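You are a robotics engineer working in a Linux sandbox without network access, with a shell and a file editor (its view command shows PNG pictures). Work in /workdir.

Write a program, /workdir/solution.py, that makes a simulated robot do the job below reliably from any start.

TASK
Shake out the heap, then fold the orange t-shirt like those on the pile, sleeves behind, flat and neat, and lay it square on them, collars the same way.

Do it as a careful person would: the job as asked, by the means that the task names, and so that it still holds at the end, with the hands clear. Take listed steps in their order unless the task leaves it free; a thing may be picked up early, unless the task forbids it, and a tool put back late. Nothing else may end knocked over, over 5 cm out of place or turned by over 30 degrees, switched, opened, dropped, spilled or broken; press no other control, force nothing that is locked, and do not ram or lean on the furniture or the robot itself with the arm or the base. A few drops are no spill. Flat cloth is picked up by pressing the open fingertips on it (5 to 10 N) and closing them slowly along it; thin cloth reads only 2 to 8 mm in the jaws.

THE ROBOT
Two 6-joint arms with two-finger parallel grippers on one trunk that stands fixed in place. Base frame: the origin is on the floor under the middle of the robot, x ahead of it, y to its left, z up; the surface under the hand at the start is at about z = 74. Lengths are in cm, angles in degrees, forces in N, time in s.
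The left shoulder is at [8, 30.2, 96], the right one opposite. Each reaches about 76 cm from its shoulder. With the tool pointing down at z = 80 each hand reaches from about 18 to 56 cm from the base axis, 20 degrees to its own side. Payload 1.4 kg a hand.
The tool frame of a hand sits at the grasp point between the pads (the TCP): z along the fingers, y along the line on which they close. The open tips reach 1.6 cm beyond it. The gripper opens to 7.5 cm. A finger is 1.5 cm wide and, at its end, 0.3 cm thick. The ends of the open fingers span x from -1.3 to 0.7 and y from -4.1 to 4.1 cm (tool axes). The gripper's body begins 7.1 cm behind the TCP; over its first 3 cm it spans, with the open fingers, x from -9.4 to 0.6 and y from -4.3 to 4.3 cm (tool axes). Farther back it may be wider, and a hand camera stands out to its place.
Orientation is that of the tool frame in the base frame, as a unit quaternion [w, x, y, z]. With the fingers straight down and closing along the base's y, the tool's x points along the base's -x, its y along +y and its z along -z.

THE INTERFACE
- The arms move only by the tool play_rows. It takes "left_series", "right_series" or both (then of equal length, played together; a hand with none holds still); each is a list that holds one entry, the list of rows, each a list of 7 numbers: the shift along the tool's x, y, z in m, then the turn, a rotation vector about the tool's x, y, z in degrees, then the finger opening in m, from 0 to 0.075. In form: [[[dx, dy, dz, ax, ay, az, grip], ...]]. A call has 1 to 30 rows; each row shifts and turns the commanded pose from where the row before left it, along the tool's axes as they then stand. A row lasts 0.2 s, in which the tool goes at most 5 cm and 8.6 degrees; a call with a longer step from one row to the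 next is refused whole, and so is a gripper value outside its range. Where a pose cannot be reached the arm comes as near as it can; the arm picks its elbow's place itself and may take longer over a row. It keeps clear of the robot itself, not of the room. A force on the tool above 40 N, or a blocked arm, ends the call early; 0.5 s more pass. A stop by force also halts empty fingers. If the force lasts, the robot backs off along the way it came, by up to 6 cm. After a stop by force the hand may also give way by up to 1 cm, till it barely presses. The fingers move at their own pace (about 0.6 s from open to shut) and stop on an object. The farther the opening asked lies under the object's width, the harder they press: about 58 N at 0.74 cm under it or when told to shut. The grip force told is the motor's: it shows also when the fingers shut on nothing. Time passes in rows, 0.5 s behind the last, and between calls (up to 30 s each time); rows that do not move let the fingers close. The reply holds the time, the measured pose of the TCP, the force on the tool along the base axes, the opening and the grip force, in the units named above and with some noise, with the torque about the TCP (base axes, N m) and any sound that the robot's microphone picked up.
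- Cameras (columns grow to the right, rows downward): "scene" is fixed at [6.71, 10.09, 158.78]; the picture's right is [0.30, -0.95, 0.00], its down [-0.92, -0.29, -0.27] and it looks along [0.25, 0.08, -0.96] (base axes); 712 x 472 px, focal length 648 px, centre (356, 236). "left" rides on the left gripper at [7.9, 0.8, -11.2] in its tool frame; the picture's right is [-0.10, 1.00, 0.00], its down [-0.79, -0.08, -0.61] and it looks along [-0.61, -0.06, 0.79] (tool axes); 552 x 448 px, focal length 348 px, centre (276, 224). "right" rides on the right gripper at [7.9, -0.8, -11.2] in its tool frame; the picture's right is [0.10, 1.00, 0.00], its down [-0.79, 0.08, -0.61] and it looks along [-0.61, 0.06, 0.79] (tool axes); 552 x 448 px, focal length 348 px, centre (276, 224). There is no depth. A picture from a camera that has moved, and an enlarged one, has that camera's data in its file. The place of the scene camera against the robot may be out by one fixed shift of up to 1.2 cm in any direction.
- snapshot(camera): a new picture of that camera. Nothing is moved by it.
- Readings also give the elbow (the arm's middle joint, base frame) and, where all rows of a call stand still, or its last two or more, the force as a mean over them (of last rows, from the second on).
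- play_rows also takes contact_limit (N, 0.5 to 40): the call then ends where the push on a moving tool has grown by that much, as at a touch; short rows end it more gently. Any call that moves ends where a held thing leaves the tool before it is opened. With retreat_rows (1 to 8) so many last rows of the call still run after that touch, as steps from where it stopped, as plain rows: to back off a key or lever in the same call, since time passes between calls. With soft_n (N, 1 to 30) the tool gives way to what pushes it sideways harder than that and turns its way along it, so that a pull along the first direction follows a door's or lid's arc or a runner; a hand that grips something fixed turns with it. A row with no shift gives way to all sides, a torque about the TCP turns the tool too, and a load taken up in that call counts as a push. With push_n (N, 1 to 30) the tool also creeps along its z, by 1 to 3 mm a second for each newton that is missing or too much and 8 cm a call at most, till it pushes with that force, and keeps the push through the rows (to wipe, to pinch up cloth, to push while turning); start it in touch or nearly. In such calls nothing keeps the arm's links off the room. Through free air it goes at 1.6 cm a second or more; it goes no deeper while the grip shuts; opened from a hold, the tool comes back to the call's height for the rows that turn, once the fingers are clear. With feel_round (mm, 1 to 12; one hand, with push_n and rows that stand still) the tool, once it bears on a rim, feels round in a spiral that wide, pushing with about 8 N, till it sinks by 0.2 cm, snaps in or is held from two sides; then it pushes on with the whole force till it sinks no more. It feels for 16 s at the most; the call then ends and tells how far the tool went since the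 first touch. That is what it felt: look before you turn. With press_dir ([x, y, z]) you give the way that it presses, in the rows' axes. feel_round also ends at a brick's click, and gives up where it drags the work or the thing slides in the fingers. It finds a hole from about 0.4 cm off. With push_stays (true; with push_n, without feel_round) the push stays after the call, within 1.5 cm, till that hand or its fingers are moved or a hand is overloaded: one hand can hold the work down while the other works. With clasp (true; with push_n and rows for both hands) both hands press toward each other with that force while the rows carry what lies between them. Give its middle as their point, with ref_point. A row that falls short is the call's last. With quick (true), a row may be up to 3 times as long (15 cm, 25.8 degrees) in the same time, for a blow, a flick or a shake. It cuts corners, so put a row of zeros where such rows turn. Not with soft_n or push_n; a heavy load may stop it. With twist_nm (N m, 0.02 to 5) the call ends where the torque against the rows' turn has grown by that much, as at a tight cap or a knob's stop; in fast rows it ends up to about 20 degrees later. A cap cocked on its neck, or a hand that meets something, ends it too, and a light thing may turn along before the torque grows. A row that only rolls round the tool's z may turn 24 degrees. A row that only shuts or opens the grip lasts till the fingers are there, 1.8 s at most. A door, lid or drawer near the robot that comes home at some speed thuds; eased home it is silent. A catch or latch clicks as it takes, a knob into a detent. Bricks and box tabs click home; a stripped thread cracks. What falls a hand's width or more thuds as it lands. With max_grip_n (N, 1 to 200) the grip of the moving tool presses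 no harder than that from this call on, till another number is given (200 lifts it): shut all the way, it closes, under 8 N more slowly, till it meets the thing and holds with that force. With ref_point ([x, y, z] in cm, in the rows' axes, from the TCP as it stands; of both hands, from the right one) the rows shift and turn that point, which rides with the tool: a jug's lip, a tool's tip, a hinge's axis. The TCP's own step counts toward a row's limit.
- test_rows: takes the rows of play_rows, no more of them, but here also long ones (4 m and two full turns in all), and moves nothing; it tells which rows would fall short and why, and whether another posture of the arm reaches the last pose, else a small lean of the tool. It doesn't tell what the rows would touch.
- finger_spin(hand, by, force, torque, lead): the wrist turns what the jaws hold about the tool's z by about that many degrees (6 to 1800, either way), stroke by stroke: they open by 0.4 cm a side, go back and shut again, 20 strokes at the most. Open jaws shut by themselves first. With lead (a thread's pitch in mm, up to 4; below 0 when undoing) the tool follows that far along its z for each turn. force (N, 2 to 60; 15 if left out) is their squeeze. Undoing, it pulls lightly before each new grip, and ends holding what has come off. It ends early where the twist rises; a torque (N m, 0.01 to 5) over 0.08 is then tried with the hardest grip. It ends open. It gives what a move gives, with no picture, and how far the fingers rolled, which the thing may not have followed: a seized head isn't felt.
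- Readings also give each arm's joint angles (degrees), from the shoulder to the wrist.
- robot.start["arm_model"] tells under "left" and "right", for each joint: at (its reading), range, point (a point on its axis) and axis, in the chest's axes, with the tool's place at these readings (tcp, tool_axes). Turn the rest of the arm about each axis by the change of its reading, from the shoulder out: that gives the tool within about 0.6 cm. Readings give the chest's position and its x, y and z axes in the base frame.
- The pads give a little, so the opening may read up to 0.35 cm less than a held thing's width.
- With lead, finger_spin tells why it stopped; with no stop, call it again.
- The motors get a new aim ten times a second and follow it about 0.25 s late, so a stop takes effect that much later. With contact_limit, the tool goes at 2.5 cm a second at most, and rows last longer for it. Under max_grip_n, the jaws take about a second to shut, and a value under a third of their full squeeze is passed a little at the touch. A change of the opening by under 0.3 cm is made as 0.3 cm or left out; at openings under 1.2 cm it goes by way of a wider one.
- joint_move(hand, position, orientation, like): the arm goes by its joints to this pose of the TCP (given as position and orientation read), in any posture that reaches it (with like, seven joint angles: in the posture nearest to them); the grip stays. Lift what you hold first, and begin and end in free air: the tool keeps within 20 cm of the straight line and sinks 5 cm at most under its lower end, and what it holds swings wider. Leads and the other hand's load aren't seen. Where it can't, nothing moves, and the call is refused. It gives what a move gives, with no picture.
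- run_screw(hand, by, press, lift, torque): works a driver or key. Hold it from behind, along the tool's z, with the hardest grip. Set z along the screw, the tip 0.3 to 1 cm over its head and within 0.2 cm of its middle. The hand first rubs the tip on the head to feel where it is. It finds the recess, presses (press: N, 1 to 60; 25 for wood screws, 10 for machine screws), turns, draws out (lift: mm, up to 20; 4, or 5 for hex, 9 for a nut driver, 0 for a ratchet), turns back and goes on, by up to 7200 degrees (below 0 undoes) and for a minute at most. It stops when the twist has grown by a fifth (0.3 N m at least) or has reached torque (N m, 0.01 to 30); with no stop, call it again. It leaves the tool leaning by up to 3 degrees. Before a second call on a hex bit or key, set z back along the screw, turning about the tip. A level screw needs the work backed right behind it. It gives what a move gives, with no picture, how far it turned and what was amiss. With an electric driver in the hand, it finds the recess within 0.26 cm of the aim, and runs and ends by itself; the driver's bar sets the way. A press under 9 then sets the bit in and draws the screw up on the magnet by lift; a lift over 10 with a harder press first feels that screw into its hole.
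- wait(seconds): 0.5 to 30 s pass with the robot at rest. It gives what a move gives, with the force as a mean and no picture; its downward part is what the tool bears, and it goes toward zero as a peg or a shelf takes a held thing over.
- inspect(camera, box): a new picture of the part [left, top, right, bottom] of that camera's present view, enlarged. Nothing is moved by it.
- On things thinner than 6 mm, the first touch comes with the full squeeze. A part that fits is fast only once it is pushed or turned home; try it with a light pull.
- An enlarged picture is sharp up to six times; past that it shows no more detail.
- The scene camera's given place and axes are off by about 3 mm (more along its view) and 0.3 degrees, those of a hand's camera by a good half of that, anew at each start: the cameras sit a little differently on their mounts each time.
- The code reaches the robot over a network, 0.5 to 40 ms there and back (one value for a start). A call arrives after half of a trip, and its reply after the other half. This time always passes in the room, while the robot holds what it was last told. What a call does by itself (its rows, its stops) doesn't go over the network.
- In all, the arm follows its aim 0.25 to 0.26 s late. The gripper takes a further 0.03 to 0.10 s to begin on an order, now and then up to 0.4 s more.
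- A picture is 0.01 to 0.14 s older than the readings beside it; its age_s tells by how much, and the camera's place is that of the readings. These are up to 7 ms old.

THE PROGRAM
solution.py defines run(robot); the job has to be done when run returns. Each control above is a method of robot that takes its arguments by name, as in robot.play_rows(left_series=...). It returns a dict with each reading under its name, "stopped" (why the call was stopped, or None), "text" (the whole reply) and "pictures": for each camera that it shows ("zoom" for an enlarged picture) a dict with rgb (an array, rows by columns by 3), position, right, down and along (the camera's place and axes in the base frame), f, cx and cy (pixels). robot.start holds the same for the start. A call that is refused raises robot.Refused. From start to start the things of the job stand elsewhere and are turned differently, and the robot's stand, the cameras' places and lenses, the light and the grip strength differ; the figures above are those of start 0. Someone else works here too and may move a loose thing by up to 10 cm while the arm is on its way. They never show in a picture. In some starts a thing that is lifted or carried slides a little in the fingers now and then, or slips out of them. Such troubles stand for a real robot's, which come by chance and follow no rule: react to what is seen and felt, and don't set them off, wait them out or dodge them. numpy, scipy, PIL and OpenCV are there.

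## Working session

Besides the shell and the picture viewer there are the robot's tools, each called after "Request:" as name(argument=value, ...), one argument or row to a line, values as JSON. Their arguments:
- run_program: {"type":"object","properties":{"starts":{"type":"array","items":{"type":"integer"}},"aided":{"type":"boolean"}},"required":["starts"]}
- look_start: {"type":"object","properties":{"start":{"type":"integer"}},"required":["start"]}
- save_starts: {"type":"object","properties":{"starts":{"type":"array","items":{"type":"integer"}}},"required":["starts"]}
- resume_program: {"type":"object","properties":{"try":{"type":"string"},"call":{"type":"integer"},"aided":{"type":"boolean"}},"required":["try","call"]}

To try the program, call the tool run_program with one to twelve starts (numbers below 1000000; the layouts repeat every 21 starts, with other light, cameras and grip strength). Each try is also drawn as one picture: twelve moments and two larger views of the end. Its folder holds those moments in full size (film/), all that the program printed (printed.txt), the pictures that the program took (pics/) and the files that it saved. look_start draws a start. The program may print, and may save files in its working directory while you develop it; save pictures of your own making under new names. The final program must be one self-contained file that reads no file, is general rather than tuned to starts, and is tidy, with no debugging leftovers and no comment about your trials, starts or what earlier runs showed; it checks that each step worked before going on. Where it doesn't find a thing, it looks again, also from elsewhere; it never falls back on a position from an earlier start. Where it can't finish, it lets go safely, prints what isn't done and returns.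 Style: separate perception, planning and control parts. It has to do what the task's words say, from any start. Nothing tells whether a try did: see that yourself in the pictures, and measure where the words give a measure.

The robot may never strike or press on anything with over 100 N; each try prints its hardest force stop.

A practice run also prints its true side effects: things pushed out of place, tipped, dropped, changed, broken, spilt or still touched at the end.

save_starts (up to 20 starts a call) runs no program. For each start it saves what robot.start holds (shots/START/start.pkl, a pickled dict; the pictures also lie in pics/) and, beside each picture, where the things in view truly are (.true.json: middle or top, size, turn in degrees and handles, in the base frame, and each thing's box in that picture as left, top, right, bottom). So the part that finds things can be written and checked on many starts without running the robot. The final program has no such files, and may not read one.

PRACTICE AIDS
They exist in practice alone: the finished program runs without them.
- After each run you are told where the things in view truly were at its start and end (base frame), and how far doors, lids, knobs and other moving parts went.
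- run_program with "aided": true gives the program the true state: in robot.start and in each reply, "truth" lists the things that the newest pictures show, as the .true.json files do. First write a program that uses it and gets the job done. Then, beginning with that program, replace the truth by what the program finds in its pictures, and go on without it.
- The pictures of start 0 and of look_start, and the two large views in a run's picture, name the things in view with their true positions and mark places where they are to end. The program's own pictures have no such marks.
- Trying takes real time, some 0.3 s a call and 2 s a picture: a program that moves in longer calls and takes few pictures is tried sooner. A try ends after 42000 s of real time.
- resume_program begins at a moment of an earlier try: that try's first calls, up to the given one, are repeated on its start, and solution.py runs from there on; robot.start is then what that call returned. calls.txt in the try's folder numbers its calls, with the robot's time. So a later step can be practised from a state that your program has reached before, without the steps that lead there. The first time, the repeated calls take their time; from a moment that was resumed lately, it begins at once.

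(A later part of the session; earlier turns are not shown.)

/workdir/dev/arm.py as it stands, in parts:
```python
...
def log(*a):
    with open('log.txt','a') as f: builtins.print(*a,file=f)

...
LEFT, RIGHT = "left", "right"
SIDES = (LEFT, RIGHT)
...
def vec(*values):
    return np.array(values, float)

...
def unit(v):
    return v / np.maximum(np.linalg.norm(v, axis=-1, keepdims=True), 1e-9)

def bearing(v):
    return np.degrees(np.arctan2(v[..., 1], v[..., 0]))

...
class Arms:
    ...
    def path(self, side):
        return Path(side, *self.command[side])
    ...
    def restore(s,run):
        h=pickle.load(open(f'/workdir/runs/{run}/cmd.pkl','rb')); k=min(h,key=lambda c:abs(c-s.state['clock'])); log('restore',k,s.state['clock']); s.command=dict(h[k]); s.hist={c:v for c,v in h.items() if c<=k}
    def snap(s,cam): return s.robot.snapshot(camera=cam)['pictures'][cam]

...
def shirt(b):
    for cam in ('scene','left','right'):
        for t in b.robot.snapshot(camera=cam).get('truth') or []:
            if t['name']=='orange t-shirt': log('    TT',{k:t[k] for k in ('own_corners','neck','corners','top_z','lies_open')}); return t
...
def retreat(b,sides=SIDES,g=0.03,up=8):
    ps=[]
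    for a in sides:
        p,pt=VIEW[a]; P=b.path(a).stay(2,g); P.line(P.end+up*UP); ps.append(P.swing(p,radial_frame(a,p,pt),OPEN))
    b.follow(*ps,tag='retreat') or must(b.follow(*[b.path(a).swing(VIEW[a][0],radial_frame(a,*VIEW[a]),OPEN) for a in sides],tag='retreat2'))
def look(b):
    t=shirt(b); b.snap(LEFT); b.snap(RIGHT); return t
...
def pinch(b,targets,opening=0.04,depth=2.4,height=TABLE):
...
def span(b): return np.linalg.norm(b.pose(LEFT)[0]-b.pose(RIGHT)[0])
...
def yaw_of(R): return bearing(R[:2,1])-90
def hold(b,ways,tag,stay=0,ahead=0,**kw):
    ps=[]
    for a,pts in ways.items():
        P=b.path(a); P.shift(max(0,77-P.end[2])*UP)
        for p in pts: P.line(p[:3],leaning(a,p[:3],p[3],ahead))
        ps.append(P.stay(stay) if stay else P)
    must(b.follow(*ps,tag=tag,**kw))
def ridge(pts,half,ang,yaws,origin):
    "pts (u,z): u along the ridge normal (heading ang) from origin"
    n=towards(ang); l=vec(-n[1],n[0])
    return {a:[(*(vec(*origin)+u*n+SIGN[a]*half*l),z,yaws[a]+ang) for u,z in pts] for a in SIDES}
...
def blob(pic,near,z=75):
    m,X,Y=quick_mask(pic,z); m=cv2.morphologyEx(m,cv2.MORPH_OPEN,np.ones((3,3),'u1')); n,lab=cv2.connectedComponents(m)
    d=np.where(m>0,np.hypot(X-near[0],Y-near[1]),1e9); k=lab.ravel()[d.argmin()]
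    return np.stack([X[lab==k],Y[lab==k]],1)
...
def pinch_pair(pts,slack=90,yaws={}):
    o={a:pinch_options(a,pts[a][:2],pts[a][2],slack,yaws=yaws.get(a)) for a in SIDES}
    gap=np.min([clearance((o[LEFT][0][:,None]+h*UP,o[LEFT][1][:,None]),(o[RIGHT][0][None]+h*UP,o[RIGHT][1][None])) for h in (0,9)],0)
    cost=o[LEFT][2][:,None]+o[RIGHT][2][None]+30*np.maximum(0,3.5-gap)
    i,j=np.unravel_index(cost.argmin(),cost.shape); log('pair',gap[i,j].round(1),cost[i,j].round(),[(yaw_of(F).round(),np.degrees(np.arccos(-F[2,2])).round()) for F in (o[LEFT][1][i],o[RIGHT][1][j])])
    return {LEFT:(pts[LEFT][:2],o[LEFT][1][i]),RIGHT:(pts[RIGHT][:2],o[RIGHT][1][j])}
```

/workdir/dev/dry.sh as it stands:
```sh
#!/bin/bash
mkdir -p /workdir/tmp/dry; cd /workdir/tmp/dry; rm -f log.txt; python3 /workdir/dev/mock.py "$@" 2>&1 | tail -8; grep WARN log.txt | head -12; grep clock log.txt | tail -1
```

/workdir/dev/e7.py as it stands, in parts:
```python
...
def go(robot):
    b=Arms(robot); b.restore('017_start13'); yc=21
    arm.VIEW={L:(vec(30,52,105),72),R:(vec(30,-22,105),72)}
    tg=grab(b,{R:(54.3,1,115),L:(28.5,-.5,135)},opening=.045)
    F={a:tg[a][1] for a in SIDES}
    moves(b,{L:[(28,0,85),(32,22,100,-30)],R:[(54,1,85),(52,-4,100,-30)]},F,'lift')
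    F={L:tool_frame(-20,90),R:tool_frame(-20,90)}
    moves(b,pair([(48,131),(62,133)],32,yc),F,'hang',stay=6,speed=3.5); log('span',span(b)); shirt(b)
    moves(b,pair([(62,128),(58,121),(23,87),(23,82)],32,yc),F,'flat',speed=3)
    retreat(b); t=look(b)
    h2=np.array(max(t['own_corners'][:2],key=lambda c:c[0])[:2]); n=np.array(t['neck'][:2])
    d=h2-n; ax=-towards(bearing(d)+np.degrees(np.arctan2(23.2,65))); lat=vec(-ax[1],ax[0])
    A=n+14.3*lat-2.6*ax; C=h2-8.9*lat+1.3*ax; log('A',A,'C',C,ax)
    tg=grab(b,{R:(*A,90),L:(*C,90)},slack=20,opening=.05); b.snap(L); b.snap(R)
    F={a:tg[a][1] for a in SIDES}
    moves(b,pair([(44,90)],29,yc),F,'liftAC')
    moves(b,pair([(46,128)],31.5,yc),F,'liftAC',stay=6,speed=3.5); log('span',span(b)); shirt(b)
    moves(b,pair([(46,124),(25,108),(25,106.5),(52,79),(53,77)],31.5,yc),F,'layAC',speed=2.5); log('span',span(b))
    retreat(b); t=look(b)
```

```bash
cd /workdir && cat runs/023_start13/log.txt | cut -c1-260; ls runs/023_start13/pics/*.png; ls runs/023_start13/film
```

```text
restore 63.0 63.0
pair 4.6 63.0 [(np.float64(-80.0), np.float64(0.0)), (np.float64(-49.0), np.float64(23.0))]
[hover] real 3 clock 67.0 | l [51.4 26.5 79. ] e[-0.4  0.3  0.9] 3d F[-0.5, -0.2, 0.8] gap 5.0 | r [29.3 20.5 80. ] e[0.5 0.2 2. ] 1d F[1.1, -0.3, 1.2] gap 5.0
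    T [[39.4, 48.5, 74.2], [31.2, 52.3, 74.2], [41.6, -1.0, 76.5], [40.3, 4.9, 74.1]] neck [43.1, -13.6, 74.2] open 0.5
[pinch] real 39 clock 69.9 | l [52.6 26.5 75.6] e[0.6 0.5 3. ] 2d F[-7.4, 0.0, 8.9] gap 0.32 | r [29.6 22.9 76.5] e[1.1 2.8 5.6] 7d F[-3.6, -7.1, 8.2] gap 0.36
    T [[39.4, 48.5, 74.1], [32.0, 51.8, 74.2], [40.7, 0.5, 76.4], [40.2, 5.5, 74.1]] neck [41.0, -12.2, 74.2] open 0.48
yaws {'left': np.float64(-79.74293486852936), 'right': np.float64(-48.83654131993016)}
[liftK] real 88 clock 76.0 | l [ 45.1  24.3 115.3] e[ 0.1 -0.4 -0.7] 3d F[6.3, -2.9, 4.4] gap 0.3 | r [ 43.9  -0.1 116.8] e[-1.1  0.6  0.8] 2d F[0.9, 2.0, 0.6] gap 0.3
    T [[44.9, 25.5, 84.5], [45.0, 0.3, 81.4], [47.9, 4.4, 94.8], [52.3, 24.6, 84.9]] neck [52.8, 2.0, 82.0] open 0.14
span 24.485728496411948
    TT {'own_corners': [[44.9, 25.5, 84.5], [45.0, 0.3, 81.4], [47.9, 4.4, 94.8], [52.2, 24.6, 84.9]], 'neck': [52.8, 2.0, 82.0], 'corners': [[44.6, -9.8, 92.9], [53.8, -4.1, 86.6], [54.3, 26.9, 89.5], [41.1, 29.9, 89.6]], 'top_z': 117.4, 'lies_open': 0.14}
[outK] real 41 clock 78.8 | l [ 59.1  24.  115.6] e[-0.9 -0.7 -0.5] 3d F[-4.4, -0.7, -4.6] gap 0.3 | r [ 58.6  -0.3 116.6] e[-1.4  0.4  0.6] 3d F[-3.2, -0.4, -1.4] gap 0.3
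    T [[59.1, 25.7, 85.3], [60.2, 0.2, 81.6], [62.4, 4.4, 95.2], [66.5, 24.9, 86.3]] neck [67.3, 2.9, 82.1] open 0.13
    TT {'own_corners': [[59.1, 25.7, 85.3], [60.2, 0.2, 81.6], [62.4, 4.4, 95.2], [66.5, 24.9, 86.3]], 'neck': [67.3, 2.9, 82.1], 'corners': [[60.0, -9.3, 92.9], [68.8, -3.0, 86.7], [67.0, 28.1, 87.6], [57.4, 29.5, 90.0]], 'top_z': 118.0, 'lies_open': 0.13}
[layK] real 78 clock 83.8 | l [25.3 24.1 78.3] e[ 0.3 -0.6  0.8] 2d F[0.0, 0.1, 1.8] gap 0.3 | r [25.7  1.1 79.2] e[0.7 1.8 1.8] 4d F[0.3, 1.7, 1.6] gap 0.3
    T [[49.4, 25.9, 74.3], [52.9, 1.0, 74.2], [47.5, 4.4, 76.2], [56.1, 27.4, 74.1]] neck [59.8, 3.2, 74.3] open 0.36
[retreat] real 23 clock 86.7 | l [ 30.2  52.1 105.5] e[0.2 0.1 0.5] 3d F[-3.4, -2.9, -3.0] gap 7.49 | r [ 30.1 -21.5 105.7] e[0.1 0.5 0.7] 3d F[2.8, 1.3, 2.7] gap 7.5
    T [[49.5, 25.9, 74.4], [52.9, 0.9, 74.2], [47.6, 4.4, 76.2], [56.1, 27.4, 74.1]] neck [59.8, 3.1, 74.3] open 0.37
    TT {'own_corners': [[49.5, 25.9, 74.4], [52.9, 0.9, 74.2], [47.6, 4.4, 76.2], [56.1, 27.4, 74.1]], 'neck': [59.8, 3.1, 74.3], 'corners': [[26.8, -3.9, 74.9], [59.1, -2.2, 75.7], [56.4, 29.9, 74.3], [24.9, 26.1, 74.6]], 'top_z': 80.0, 'lies_open': 0.37}
runs/023_start13/pics/053_right.png
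runs/023_start13/pics/057_left.png
runs/023_start13/pics/058_right.png
runs/023_start13/pics/061_scene.png
runs/023_start13/pics/062_left.png
runs/023_start13/pics/063_right.png
runs/023_start13/pics/065_scene.png
runs/023_start13/pics/069_scene.png
runs/023_start13/pics/070_left.png
runs/023_start13/pics/071_right.png
00_41s.png
01_47s.png
02_52s.png
03_59s.png
04_67s.png
05_76s.png
06_76s.png
07_76s.png
08_79s.png
09_87s.png
10_87s.png
11_87s.png
```

View /workdir/runs/023_start13/film.png

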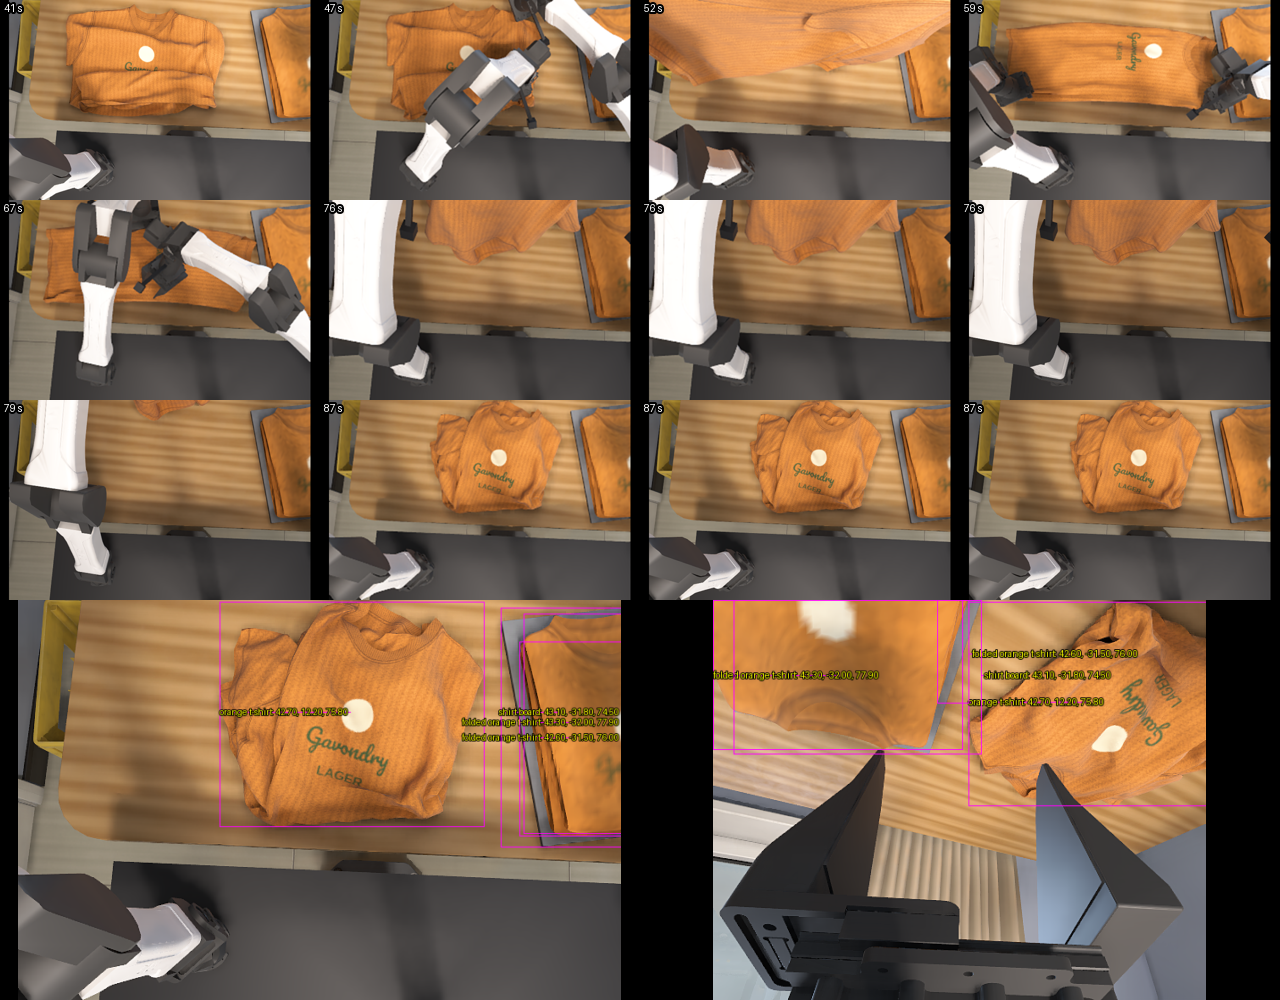

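```bash
cd /workdir
cat runs/016_start13/calls.txt | tail -40 | tr '\n' ';'; cut -c1-220 runs/016_start13/log.txt | head -30; ls runs/016_start13/pics/*.png
```

```text
23 42.6 s snapshot;24 42.7 s snapshot;25 42.7 s snapshot;26 45.0 s play_rows;27 45.8 s play_rows;28 49.7 s play_rows;29 51.6 s play_rows;30 56.1 s play_rows;31 60.7 s play_rows;32 64.6 s play_rows;33 64.6 s snapshot;34 67.5 s play_rows;35 69.3 s play_rows;36 69.3 s snapshot;37 70.9 s play_rows;38 73.0 s play_rows;39 73.0 s snapshot;40 73.1 s snapshot;41 73.1 s snapshot;42 80.6 s play_rows;43 83.7 s play_rows;44 85.5 s play_rows;45 85.5 s snapshot;46 87.1 s play_rows;47 89.4 s play_rows;48 89.4 s snapshot;49 89.5 s snapshot;50 89.5 s snapshot;51 92.4 s play_rows;52 96.5 s play_rows;53 98.3 s play_rows;54 98.3 s snapshot;55 99.4 s play_rows;56 101.5 s play_rows;57 101.5 s snapshot;58 101.5 s snapshot;59 101.6 s snapshot;60 109.1 s play_rows;61 113.2 s play_rows;62 113.2 s snapshot;restore 51.6 51.6
[lift] real 43 clock 56.1 | l [ 34.2  52.5 132.7] e[ 1.2  0.  -0.9] 3d F[-1.5, -2.9, -7.7] gap 0.23 | r [ 32.8 -15.7 132.4] e[-0.2  0.8 -1.3] 3d F[-1.9, 0.6, -6.0] gap 0.19
    T [[34.7, 44.8, 82.8], [33.6, -1.0, 80.0], [34.8, -14.9, 129.1], [34.9, 54.1, 132.6]] neck [33.9, 20.0, 117.1] open 0.13
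[lay] real 33 clock 60.7 | l [64.8 52.6 87.4] e[-0.2  0.  -0.6] 2d F[-5.2, -1.9, -0.8] gap 0.21 | r [ 64.8 -16.3  87.8] e[-0.2  0.2 -0.2] 3d F[-11.3, -2.1, -2.8] gap 0.17
    T [[36.7, 44.5, 75.3], [34.7, -0.7, 74.2], [63.9, -16.1, 84.3], [65.9, 53.4, 85.4]] neck [67.6, 17.8, 74.9] open 0.53
[retreat] real 13 clock 64.6 | l [ 31.1  52.8 104.9] e[ 1.1  0.8 -0.1] 3d F[3.9, 1.3, 4.0] gap 7.49 | r [ 30.8 -22.6 104.9] e[ 0.8 -0.6 -0.1] 3d F[2.2, 0.3, 3.4] gap 7.49
    T [[36.7, 44.5, 75.3], [34.8, -0.7, 74.3], [63.9, -14.3, 74.1], [63.5, 53.3, 74.1]] neck [67.8, 18.0, 74.6] open 0.55
    TT {'own_corners': [[36.7, 44.5, 75.3], [34.8, -0.7, 74.3], [63.9, -14.3, 74.1], [63.5, 53.3, 74.1]], 'neck': [67.8, 18.0, 74.6], 'corners': [[65.1, -16.9, 74.8], [65.8, 52.7, 75.0], [36.7, 44.5, 75.3], [33.5, -1.1, 
TRIAL {'left': (2, 0, 0.04, 2.4), 'right': (2, 0, 0.075, 2.4)}
[hover] real 5 clock 67.5 | l [38.  35.9 78.3] e[-0.3  0.4  0.2] 1d F[-0.9, -0.7, 1.0] gap 3.99 | r [37.4  6.5 77.4] e[ 0.2 -1.7 -0.7] 3d F[-6.8, -6.9, 0.4] gap 7.49
    T [[36.7, 44.5, 75.3], [34.8, -0.7, 74.3], [63.9, -14.3, 74.1], [63.5, 53.3, 74.1]] neck [67.8, 18.0, 74.6] open 0.55
[press] real 19 clock 69.3 | l [38.5 35.7 75.7] e[-0.1  0.6  2.4] 1d F[-1.9, 0.7, 16.4] gap 4.01 | r [37.8  8.2 76. ] e[ 0.8 -1.2  2.7] 2d F[-0.6, -3.4, 10.8] gap 7.47
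    T [[36.7, 44.5, 75.3], [34.8, -0.6, 74.4], [63.9, -14.3, 74.1], [63.5, 53.3, 74.1]] neck [67.8, 18.0, 74.6] open 0.55
[close] real 22 clock 70.9 | l [38.5 35.6 75.7] e[-0.1  0.5  2.1] 1d F[-1.6, -1.2, 16.5] gap 0.32 | r [37.7  9.2 75.9] e[ 0.7 -0.1  2.3] 2d F[4.5, 3.5, 11.5] gap 0.55
    T [[35.7, 42.1, 75.4], [35.6, 3.0, 74.8], [63.0, -14.1, 74.1], [63.5, 53.3, 74.1]] neck [67.8, 18.0, 74.6] open 0.52
[up] real 23 clock 73.0 | l [46.6 35.4 87.3] e[ 0.3 -0.1 -0.3] 2d F[-6.2, -1.7, 0.5] gap 0.3 | r [44.4  8.3 84.8] e[-0.8  0.1 -2.8] 4d F[-0.9, 0.8, -3.1] gap 0.49
    T [[43.3, 35.1, 80.6], [41.7, 7.2, 77.4], [63.0, -14.1, 74.1], [63.4, 53.3, 74.1]] neck [67.9, 18.0, 74.6] open 0.43
[down] real 65 clock 80.6 | l [37.4 35.5 83.7] e[ 0.1  0.  -1.3] 1d F[0.1, -0.4, -2.1] gap 5.04 | r [36.2  6.9 82.4] e[ 0.  -1.3 -2.5] 2d F[0.0, -0.5, -2.0] gap 5.0
    T [[35.6, 39.5, 74.2], [35.7, 2.3, 74.3], [62.8, -14.4, 74.1], [62.2, 52.6, 74.1]] neck [67.2, 17.3, 74.6] open 0.53
TRIAL {'left': (1.0, 90, 0.05, 2.4), 'right': (2, 0, 0.05, 4.5)}
[hover] real 3 clock 83.7 | l [36.2 35.2 78.1] e[-1.1 -0.3  0. ] 4d F[0.3, 0.0, 1.3] gap 5.04 | r [36.9  7.  77.7] e[-0.2 -1.2 -0.4] 3d F[0.2, 0.7, 0.9] gap 5.0
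    T [[35.6, 39.5, 74.2], [35.6, 2.3, 74.3], [62.8, -14.4, 74.1], [62.2, 52.6, 74.1]] neck [67.2, 17.3, 74.6] open 0.53
[press] real 14 clock 85.5 | l [37.1 35.4 75.6] e[-1.  -0.2  2.3] 3d F[-5.4, 0.5, 20.5] gap 5.04 | r [38.   7.9 75.7] e[ 0.7 -1.2  4.5] 1d F[-5.2, -6.9, 17.4] gap 4.98
    T [[35.6, 39.4, 74.2], [35.6, 2.2, 74.2], [62.8, -14.4, 74.1], [62.2, 52.6, 74.1]] neck [67.2, 17.3, 74.6] open 0.53
[close] real 18 clock 87.1 | l [37.7 35.3 75.6] e[-0.4 -0.3  1.9] 3d F[-3.3, -0.4, 16.2] gap 0.53 | r [38.1  8.4 75.7] e[ 0.7 -0.7  4.2] 1d F[-6.1, -6.6, 15.8] gap 0.46
    T [[34.9, 39.8, 74.2], [35.5, 3.3, 74.2], [62.3, -14.4, 74.1], [62.2, 52.6, 74.1]] neck [67.0, 17.4, 74.6] open 0.51
[up] real 23 clock 89.4 | l [45.4 35.4 87.6] e[ 0.1 -0.1 -0. ] 2d F[-5.2, -2.2, -1.3] gap 0.42 | r [44.5  8.3 84.7] e[-0.7  0.1 -2.9] 4d F[-1.0, -0.2, -2.3] gap 0.42
    T [[41.0, 39.1, 87.1], [41.3, 5.9, 78.3], [62.2, -14.3, 74.1], [61.3, 52.6, 74.1]] neck [66.6, 17.6, 74.6] open 0.42
[down] real 28 clock 92.4 | l [36.4 35.7 84. ] e[ 0.1  0.2 -0.9] 1d F[0.3, -0.8, -1.6] gap 4.98 | r [36.4  7.  82.3] e[ 0.3 -1.2 -2.6] 3d F[0.4, -0.6, -1.3] gap 5.0
    T [[32.2, 39.5, 74.2], [36.0, 1.3, 74.3], [62.1, -14.5, 74.1], [59.9, 52.2, 74.1]] neck [65.8, 17.2, 74.6] open 0.51
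runs/016_start13/pics/046_scene.png
runs/016_start13/pics/049_scene.png
runs/016_start13/pics/052_scene.png
runs/016_start13/pics/053_left.png
runs/016_start13/pics/054_right.png
runs/016_start13/pics/059_scene.png
runs/016_start13/pics/062_scene.png
runs/016_start13/pics/063_left.png
runs/016_start13/pics/064_right.png
runs/016_start13/pics/069_scene.png
runs/016_start13/pics/072_scene.png
runs/016_start13/pics/073_left.png
runs/016_start13/pics/074_right.png
runs/016_start13/pics/078_scene.png
```

View /workdir/runs/016_start13/film.png

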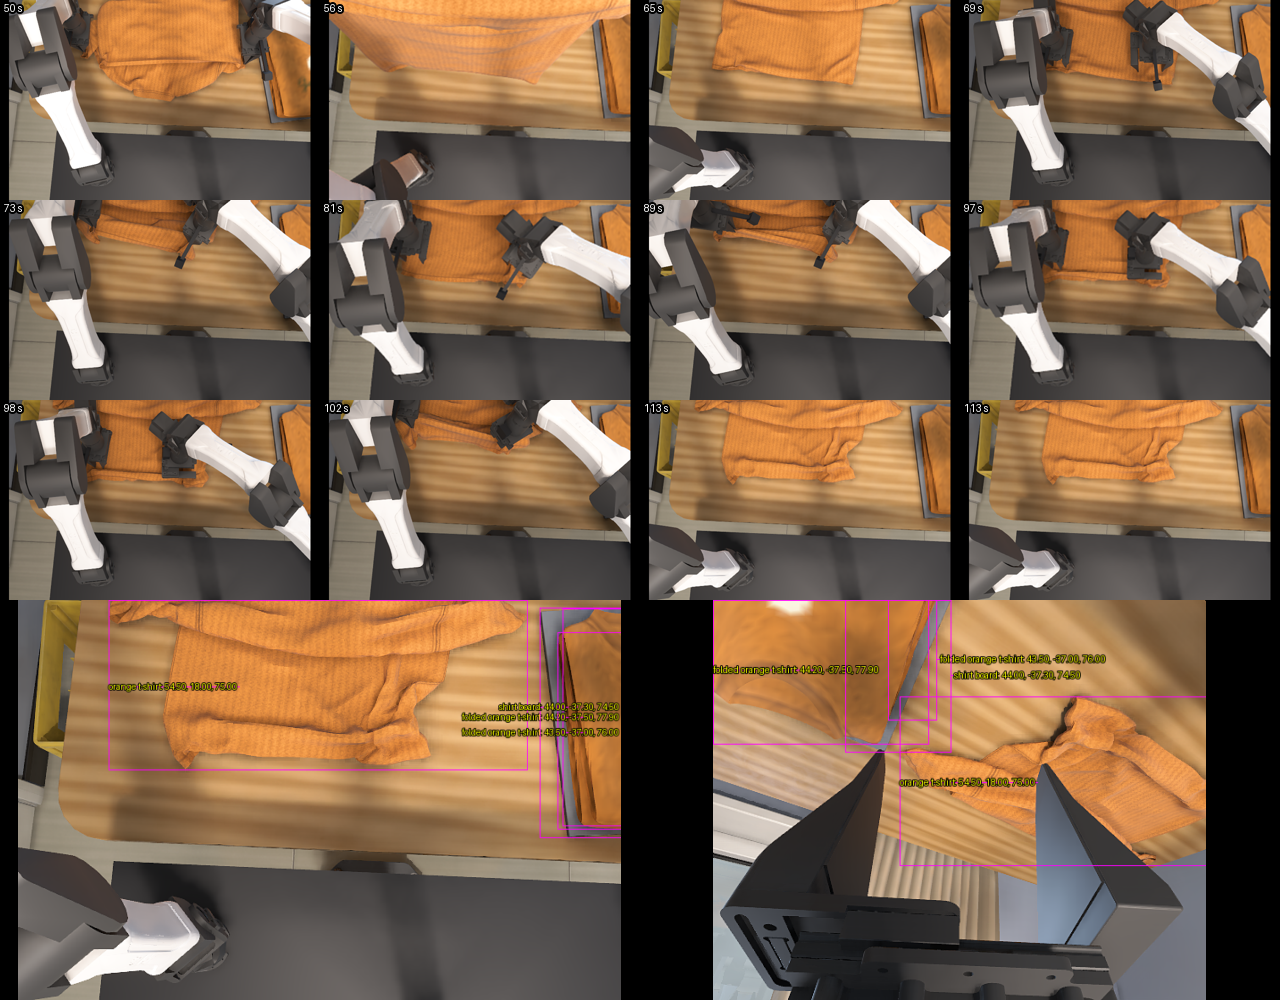

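```bash
cd /workdir && cat > solution.py <<'E'
import sys; sys.path.insert(0,'/workdir/dev')
from arm import *
import arm
L,R=LEFT,RIGHT
def run(robot):
    try: go(robot)
    except SystemExit as e: log('ABORT',e)
def go(robot):
    b=Arms(robot); b.restore('011_start13')
    arm.VIEW={L:(vec(30,52,105),72),R:(vec(30,-22,105),72)}
    Y={a:yaw_of(b.command[a][1]) for a in SIDES}; log(Y,b.command)
    O=(0,15)
    hold(b,ridge([(36,100),(30,125),(26,133)],33.8,0,Y,O),'lift',stay=5,speed=4.5); log('span',span(b))
    hold(b,ridge([(26,127),(31,118),(62,87),(67,82)],33.5,0,Y,O),'lay',speed=3.5)
    retreat(b); t=look(b)
    h=sorted([vec(*c[:2]) for c in t['own_corners'][:2]],key=lambda c:-c[1]); lat=unit(h[0]-h[1]); ax=vec(lat[1],-lat[0]); ca=bearing(ax)
    if os.environ.get('TRUTH'): pass
    K={L:h[0]+30.3*ax-1.3*lat,R:h[1]+30.3*ax+1.3*lat}; log('K',K)
    tg=pinch_pair({a:(*K[a],ca+90) for a in SIDES}); pinch(b,tg,opening=.05); b.snap('scene')
    Y={a:yaw_of(tg[a][1])-ca for a in SIDES}; mid=(K[L]+K[R])/2; half=np.linalg.norm(K[L]-K[R])/2+.3
    hold(b,ridge([(0,82),(-4,105),(0,119)],half,ca,Y,mid),'liftK',stay=5,speed=3.5); log('span',span(b)); shirt(b); b.snap(L); b.snap(R)
    hold(b,ridge([(27,117),(28,112),(26,106),(0,80),(-2,77.3)],half,-25,Y,(31,20)),'layK',speed=2.5,ahead=-25)
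    retreat(b); t=look(b)
E
TRUTH="dict(own_corners=[[27,38,74],[27,-8,74],[60,0,74],[60,40,74]])" bash dev/dry.sh 13 2>&1 | tail -20; cut -c1-200 tmp/dry/log.txt | head -20; tail -3 runs/011_start13/calls.txt
```

```text
[retreat] real 0 clock 32.0 | l [ 30.  52. 105.] e[0. 0. 0.] 0d F[-0.2, 0.7, 0.5] gap 7.5 | r [ 30. -22. 105.] e[0. 0. 0.] 0d F[-0.1, 0.0, 0.4] gap 7.5
restore 32.2 0.0
{'left': np.float64(43.42843779620341), 'right': np.float64(55.09750438407531)} {'left': (array([ 21.   ,  36.5  , 142.004]), array([[ 0.30008569, -0.68074805,  0.6682295 ],
       [ 0.44723523,  0.71915555,  0.53178562],
       [-0.84257298,  0.13927452,  0.5202628 ]]), np.float64(0.0)), 'right': (array([ 21.   ,  -8.5  , 142.004]), array([[ 0.09935829, -0.82012695,  0.56348887],
       [ 0.14241355,  0.5721816 ,  0.80766738],
       [-0.98480775,  0.        ,  0.17364818]]), np.float64(0.0))}
[lift] real 0 clock 6.3 | l [ 26.   48.8 133. ] e[0. 0. 0.] 0d F[-0.2, 0.7, 0.5] gap 0.6 | r [ 26.  -18.8 133. ] e[0. 0. 0.] 0d F[-0.1, 0.0, 0.4] gap 0.6
    T [[27, 38, 74], [27, -8, 74], [60, 0, 74], [60, 40, 74]] neck [37.4, 20.5, 81.9] open 0.12
span 67.6
[lay] real 0 clock 10.8 | l [67.  48.5 82. ] e[0. 0. 0.] 0d F[-0.2, 0.7, 0.5] gap 0.6 | r [ 67.  -18.5  82. ] e[0. 0. 0.] 0d F[-0.1, 0.0, 0.4] gap 0.6
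    T [[27, 38, 74], [27, -8, 74], [60, 0, 74], [60, 40, 74]] neck [37.4, 20.5, 81.9] open 0.12
[retreat] real 0 clock 13.9 | l [ 30.  52. 105.] e[0. 0. 0.] 0d F[-0.2, 0.7, 0.5] gap 7.5 | r [ 30. -22. 105.] e[0. 0. 0.] 0d F[-0.1, 0.0, 0.4] gap 7.5
    T [[27, 38, 74], [27, -8, 74], [60, 0, 74], [60, 40, 74]] neck [37.4, 20.5, 81.9] open 0.12
    TT {'own_corners': [[27, 38, 74], [27, -8, 74], [60, 0, 74], [60, 40, 74]], 'neck': [37.4, 20.5, 81.9], 'corners': [[36.2, 10.9, 75.1], [40.3, 31.2, 80.8], [22.2, 32.8, 75.5], [23.6, 13.1, 74.5]],
K {'left': array([57.3, 36.7]), 'right': array([57.3, -6.7])}
pair 31.3 29.0 [(np.float64(2.0), np.float64(15.0)), (np.float64(-1.0), np.float64(23.0))]
[hover] real 0 clock 16.6 | l [56.9 36.7 78. ] e[0. 0. 0.] 0d F[-0.2, 0.7, 0.5] gap 5.0 | r [56.7 -6.7 78. ] e[0. 0. 0.] 0d F[-0.1, 0.0, 0.4] gap 5.0
    T [[27, 38, 74], [27, -8, 74], [60, 0, 74], [60, 40, 74]] neck [37.4, 20.5, 81.9] open 0.12
[pinch] real 0 clock 18.9 | l [56.9 36.7 72.7] e[0. 0. 0.] 0d F[-0.2, 0.7, 0.5] gap 0.6 | r [56.7 -6.7 72.2] e[0. 0. 0.] 0d F[-0.1, 0.0, 0.4] gap 0.6
    T [[27, 38, 74], [27, -8, 74], [60, 0, 74], [60, 40, 74]] neck [37.4, 20.5, 81.9] open 0.12
39 65.0 s snapshot
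40 65.0 s snapshot
41 65.0 s snapshot
```

Request:
resume_program(
  try="011_start13",
  call=29,
  aided=true,
)

```text
start 13: the program ran to its end; ended at 79 s after 14 calls; force stops 0; side effects: shirt board was pushed out of place; promo tee is still touched; picture: runs/024_start13/film.png
truly, at the start (base frame, cm): orange t-shirt middle [31.6, 22.6, 78.6], its own corners (two of the hem, then the upper outer ends) [[21.8, 26.9, 74.2], [25.0, 25.0, 74.1], [22.0, 18.7, 77.0], [22.1, 20.0, 74.4]], the middle of its top edge [37.4, 20.5, 81.9], 12% lying open; folded orange t-shirt middle [43.3, -32.0, 77.9], turned -79.0 degrees; folded orange t-shirt middle [42.6, -31.5, 76.0], turned -82.0 degrees; shirt board middle [43.1, -31.8, 74.5], turned -81.0 degrees
truly, at the end (base frame, cm): orange t-shirt middle [38.9, 17.1, 75.2], its own corners (two of the hem, then the upper outer ends) [[61.8, 31.0, 75.3], [39.8, -9.1, 74.9], [29.6, -12.8, 76.1], [47.9, 39.7, 74.1]], the middle of its top edge [27.9, 23.9, 74.5], 44% lying open; folded orange t-shirt middle [43.5, -37.0, 76.0], turned -86.0 degrees; shirt board middle [44.0, -37.3, 74.5], turned -84.0 degrees; folded orange t-shirt middle [44.2, -37.5, 77.9], turned -83.0 degrees
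truly, parts that move: left curtain slides from 0 (shut) to 806 (open) mm: 644.6 at the start, 644.6 to 644.6 on the way, 644.6 at the end
```

```bash
cd /workdir && cat runs/024_start13/log.txt | cut -c1-230 | tail -32; ls runs/024_start13/pics/*.png
```

```text
restore 51.6 51.6
{'left': np.float64(0.45935831821007866), 'right': np.float64(0.4656972917206872)} {'left': (array([45.2, 48.2, 78. ]), array([[-0.99980602, -0.00801721,  0.01799024],
       [-0.00798122,  0.999966  ,  0.0020718 ],
       [-0.01800624,  0.00192781, -0.99983602]]), np.float64(0.0)), 'right': (array([ 45.2, -21.8,  78. ]), array([[-0.99984002, -0.00812683,  0.01593371],
       [-0.00787087,  0.99984002,  0.01606169],
       [-0.01606169,  0.01593371, -0.99974404]]), np.float64(0.0))}
[lift] real 68 clock 56.1 | l [ 26.7  48.4 130.8] e[ 0.7 -0.4 -2.2] 2d F[1.4, 0.2, 2.3] gap 0.23 | r [ 26.1 -18.5 130.1] e[ 0.1  0.3 -2.9] 4d F[-0.1, 2.0, -3.2] gap 0.17
    T [[31.3, 42.0, 80.5], [31.9, -4.7, 77.3], [27.2, -17.4, 126.5], [27.7, 49.6, 130.3]] neck [25.5, 16.6, 113.6] open 0.15
span 66.90615965664148
[lay] real 44 clock 60.8 | l [65.9 47.9 79.4] e[-1.1 -0.6 -2.7] 3d F[-9.6, -3.3, 0.6] gap 0.23 | r [ 65.8 -18.6  79.6] e[-1.2 -0.1 -2.5] 3d F[-7.7, -0.7, 0.7] gap 0.17
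    T [[30.0, 39.8, 74.2], [25.9, -4.9, 75.2], [65.8, -18.9, 76.3], [66.5, 48.6, 77.5]] neck [52.0, 15.5, 74.8] open 0.61
[retreat] real 14 clock 63.9 | l [ 31.2  52.1 103.5] e[ 1.2  0.1 -1.5] 2d F[2.5, 1.7, 2.4] gap 7.49 | r [ 30.7 -21.7 103.4] e[ 0.7  0.3 -1.6] 1d F[2.1, -0.6, 2.4] gap 7.49
    T [[30.0, 39.8, 74.2], [25.9, -4.9, 75.2], [64.9, -18.5, 74.5], [64.5, 48.7, 74.7]] neck [52.2, 15.6, 74.6] open 0.62
    TT {'own_corners': [[30.0, 39.8, 74.2], [25.9, -4.9, 75.2], [64.9, -18.5, 74.5], [64.5, 48.7, 74.7]], 'neck': [52.2, 15.6, 74.6], 'corners': [[67.8, -19.5, 74.4], [67.8, 48.3, 74.1], [26.7, 39.1, 75.7], [24.5, -5.5, 76.3]], 't
K {'left': array([60.05460023, 35.73785705]), 'right': array([56.19208209, -6.37301136])}
pair 30.5 36.0 [(np.float64(-9.0), np.float64(15.0)), (np.float64(0.0), np.float64(23.0))]
[hover] real 6 clock 66.8 | l [58.6 35.4 76.1] e[-1.1 -0.4 -1.9] 3d F[-11.3, -0.6, 2.0] gap 5.0 | r [55.2 -7.2 76.5] e[-0.4 -0.8 -1.5] 2d F[-0.2, -0.7, 7.0] gap 4.98
    T [[30.0, 39.8, 74.2], [25.9, -4.9, 75.2], [64.9, -18.5, 74.4], [64.5, 48.7, 74.7]] neck [52.1, 15.7, 74.7] open 0.62
[pinch] real 36 clock 69.3 | l [62.4 35.3 75.8] e[ 2.  -0.8  3.3] 5d F[-5.7, -1.3, 15.5] gap 0.59 | r [58.7 -4.3 76.2] e[2.8 1.5 3.9] 7d F[-6.7, -3.7, 14.3] gap 0.4
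    T [[31.8, 40.4, 74.1], [27.0, -5.3, 75.0], [64.7, -17.5, 75.2], [64.6, 47.7, 74.7]] neck [55.3, 17.6, 74.8] open 0.64
[liftK] real 57 clock 73.7 | l [ 60.3  35.4 113.6] e[ 0.2 -0.7 -5.4] 6d F[-0.4, 0.1, -2.8] gap 0.47 | r [ 56.6  -6.3 114.9] e[ 0.4  0.4 -4.1] 4d F[6.9, 4.0, 3.8] gap 0.19
    T [[54.8, 38.0, 75.5], [53.8, -7.9, 77.0], [56.8, -10.7, 99.9], [64.7, 40.3, 103.0]] neck [56.3, 18.3, 107.0] open 0.19
span 41.827518453764384
    TT {'own_corners': [[54.8, 38.1, 75.5], [53.9, -7.9, 77.0], [56.8, -10.7, 99.9], [64.7, 40.3, 102.9]], 'neck': [56.3, 18.3, 107.0], 'corners': [[52.7, -6.9, 78.1], [61.8, -8.6, 101.3], [68.1, 40.6, 102.4], [53.8, 38.6, 75.8]],
[layK] real 80 clock 79.3 | l [38.8 39.2 76.6] e[ 0.6 -1.1 -0.7] 1d F[1.2, -3.7, 9.0] gap 0.46 | r [21.   1.2 76.4] e[ 0.9 -0.2 -0.8] 1d F[1.8, -0.6, 5.6] gap 0.17
    ! right hand out of reach, approached as far as the arm can: row 25 (row 25: the arm would meet the robot's body; short by 0.3 cm and 0.0 degrees)
    T [[61.8, 31.0, 75.3], [39.8, -9.1, 74.9], [29.6, -12.8, 76.1], [47.9, 39.7, 74.1]] neck [27.9, 23.9, 74.6] open 0.44
ABORT move cut short
runs/024_start13/pics/043_scene.png
runs/024_start13/pics/044_left.png
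runs/024_start13/pics/045_right.png
runs/024_start13/pics/049_scene.png
runs/024_start13/pics/051_scene.png
runs/024_start13/pics/052_left.png
runs/024_start13/pics/053_right.png
```

View /workdir/runs/024_start13/film.png

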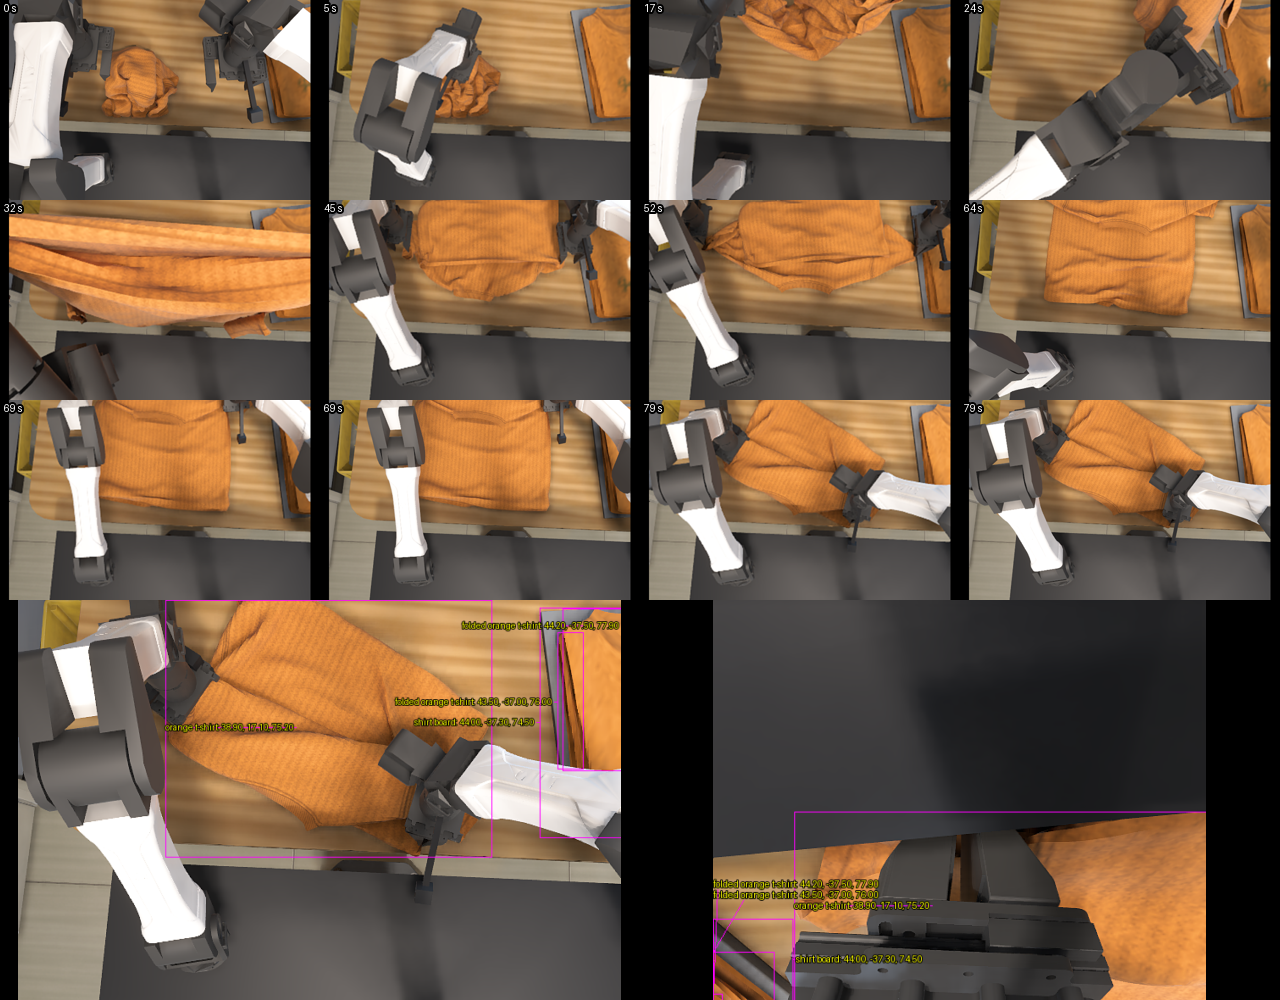

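```bash
cd /workdir
cat > solution.py <<'E'
import sys; sys.path.insert(0,'/workdir/dev')
from arm import *
import arm
L,R=LEFT,RIGHT
def run(robot):
    try: go(robot)
    except SystemExit as e: log('ABORT',e)
def go(robot):
    b=Arms(robot); b.restore('017_start13')
    arm.VIEW={L:(vec(30,52,105),72),R:(vec(30,-22,105),72)}
    Y={a:0 for a in SIDES}; log(b.command,span(b))
    O=(0,11)
    hold(b,ridge([(58,138)],22.3,0,Y,O),'out',stay=3,speed=4.5); log('span',span(b))
    hold(b,ridge([(61,128),(62,113),(27,80),(24,77.3)],22.3,0,Y,O),'lay',speed=3.5)
    retreat(b); t=look(b)
    h=sorted([vec(*c[:2]) for c in t['own_corners'][:2]],key=lambda c:-c[1]); lat=unit(h[0]-h[1]); ax=vec(lat[1],-lat[0]); ca=bearing(ax)
    pts=blob(b.snap('scene'),(h[0]+h[1])/2+15*ax); m=(h[0]+h[1])/2
    u=(pts-m)@ax; w=(pts-m)@lat; u0=np.median([u[np.abs(w-k)<1].min() for k in range(-14,15,4)]); e=w[np.abs(u-u0-29)<1.5]; log('hem',u0,'edges',e.min(),e.max())
    K={L:m+(u0+30.5)*ax+(min(e.max(),24)-1.3)*lat,R:m+(u0+30.5)*ax+(max(e.min(),-24)+1.3)*lat}; log('K',K)
    tg=pinch_pair({a:(*K[a],ca+90) for a in SIDES}); pinch(b,tg,opening=.05); b.snap('scene')
    Y={a:yaw_of(tg[a][1])-ca for a in SIDES}; mid=(K[L]+K[R])/2; half=np.linalg.norm(K[L]-K[R])/2+.3
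    hold(b,ridge([(0,82),(-4,105),(0,119)],half,ca,Y,mid),'liftK',stay=5,speed=3.5); log('span',span(b)); shirt(b); b.snap(L); b.snap(R)
    hold(b,ridge([(30,118),(33,113),(31,109),(1,80),(-1,77.3)],half,-35,Y,(38,24)),'layK',speed=2.5,ahead=-35)
    retreat(b); t=look(b)
E
PIC=runs/024_start13/pics/043_scene.png TRUTH="dict(own_corners=[[25,34,74],[25,-11,74],[60,0,74],[60,40,74]])" bash dev/dry.sh 13 2>&1 | tail -20; head -12 runs/017_start13/log.txt | cut -c1-200; head -20 runs/017_start13/calls.txt | tail -4
```

```text
[retreat] real 0 clock 29.1 | l [ 30.  52. 105.] e[0. 0. 0.] 0d F[-0.2, 0.7, 0.5] gap 7.5 | r [ 30. -22. 105.] e[0. 0. 0.] 0d F[-0.1, 0.0, 0.4] gap 7.5
[start] real 0 clock 28.8 | l [ 49.8  31.3 139.8] e[0. 0. 0.] 0d F[-2.4, -0.9, -6.5] gap 0.17 | r [ 50.7  -9.2 139.3] e[0. 0. 0.] 0d F[4.5, 3.6, 4.8] gap 0.19
    T [[49.4, 31.4, 140.6], [53.8, -7.9, 137.6], [53.0, 1.5, 88.4], [47.3, 37.6, 86.6]] neck [56.0, 14.4, 76.0] open 0.13
[hang] real 20 clock 31.9 | l [ 53.1  41.7 139.7] e[ 0.1  0.2 -1.3] 4d F[-2.9, -1.0, -5.2] gap 0.17 | r [ 52.2  -1.2 140.2] e[-0.8  0.3 -0.8] 3d F[-3.6, -0.4, -6.0] gap 0.19
    T [[52.8, 42.0, 140.3], [55.2, 0.4, 138.6], [47.2, 3.4, 89.3], [49.3, 42.1, 86.0]] neck [50.8, 19.1, 76.0] open 0.11
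    TT {'own_corners': [[52.8, 42.0, 140.3], [55.2, 0.4, 138.6], [47.2, 3.3, 89.3], [49.3, 42.1, 86.0]], 'neck': [50.8, 19.1, 76.0], 'corners': [[53.9, -1.8, 85.1], [54.5, 45.8, 86.1], [50.9, 45.6, 86
[lay] real 49 clock 38.3 | l [24.2 40.4 78.4] e[-0.9 -1.1  0.4] 3d F[2.1, -1.2, -0.7] gap 0.17 | r [25.  -1.2 78.2] e[-0.   0.3  0.2] 1d F[3.3, 3.6, -1.1] gap 0.19
    T [[23.3, 40.4, 77.5], [25.8, -2.7, 75.6], [43.1, 0.2, 74.1], [48.7, 43.7, 74.1]] neck [56.7, 19.5, 75.2] open 0.47
[retreat] real 20 clock 41.1 | l [ 29.8  51.8 105.2] e[-0.2 -0.1  0.2] 2d F[-2.3, -3.4, -3.4] gap 7.47 | r [ 30.  -21.7 105.6] e[0.  0.3 0.6] 2d F[1.5, 0.9, 2.3] gap 7.49
    T [[23.1, 39.7, 77.6], [27.3, -2.1, 74.3], [43.1, 0.2, 74.1], [48.7, 43.7, 74.1]] neck [56.7, 19.5, 75.2] open 0.47
    TT {'own_corners': [[23.1, 39.7, 77.6], [27.3, -2.1, 74.3], [43.1, 0.2, 74.1], [48.7, 43.7, 74.1]], 'neck': [56.7, 19.5, 75.2], 'corners': [[26.4, -2.1, 75.1], [53.2, -2.1, 74.7], [54.4, 47.1, 75.
A [55.94066557  5.05169867] C [28.42062534  4.75159894]
[hover] real 7 clock 44.6 | r [55.   4.6 79.7] e[-0.3 -0.1  1.8] 1d F[-3.3, -2.7, 1.8] gap 3.97 | l [28.4  4.8 79. ] e[-0.  -0.   0.9] 1d F[-0.1, 0.5, 0.6] gap 3.97
17 26.1 s snapshot
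18 28.8 s play_rows
19 31.9 s play_rows
20 31.9 s snapshot
```

```bash
cd /workdir && sed -i 's/22\.3,0,Y,O/21.6,0,Y,O/g' solution.py && grep -n "21.6" solution.py | cut -c1-80
```

```text
13:    hold(b,ridge([(58,138)],21.6,0,Y,O),'out',stay=3,speed=4.5); log('span',s
14:    hold(b,ridge([(61,128),(62,113),(27,80),(24,77.3)],21.6,0,Y,O),'lay',spee
```

Request:
resume_program(
  try="017_start13",
  call=19,
  aided=true,
)

```text
start 13: the program ran to its end; ended at 63 s after 20 calls; force stops 0; side effects: none; picture: runs/025_start13/film.png
truly, at the start (base frame, cm): orange t-shirt middle [31.6, 22.6, 78.6], its own corners (two of the hem, then the upper outer ends) [[21.8, 26.9, 74.2], [25.0, 25.0, 74.1], [22.0, 18.7, 77.0], [22.1, 20.0, 74.4]], the middle of its top edge [37.4, 20.5, 81.9], 12% lying open; folded orange t-shirt middle [43.3, -32.0, 77.9], turned -79.0 degrees; folded orange t-shirt middle [42.6, -31.5, 76.0], turned -82.0 degrees; shirt board middle [43.1, -31.8, 74.5], turned -81.0 degrees
truly, at the end (base frame, cm): orange t-shirt middle [45.9, 17.8, 75.1], its own corners (two of the hem, then the upper outer ends) [[71.2, 27.4, 74.1], [43.3, -10.6, 75.5], [23.0, 5.1, 75.1], [66.0, 33.6, 74.1]], the middle of its top edge [52.8, 6.0, 74.6], 43% lying open; folded orange t-shirt middle [43.3, -31.9, 77.9], turned -79.0 degrees; folded orange t-shirt middle [42.6, -31.5, 76.0], turned -82.0 degrees; shirt board middle [43.2, -31.7, 74.5], turned -81.0 degrees
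truly, parts that move: left curtain slides from 0 (shut) to 806 (open) mm: 644.6 at the start, 644.6 to 644.6 on the way, 644.6 at the end
```

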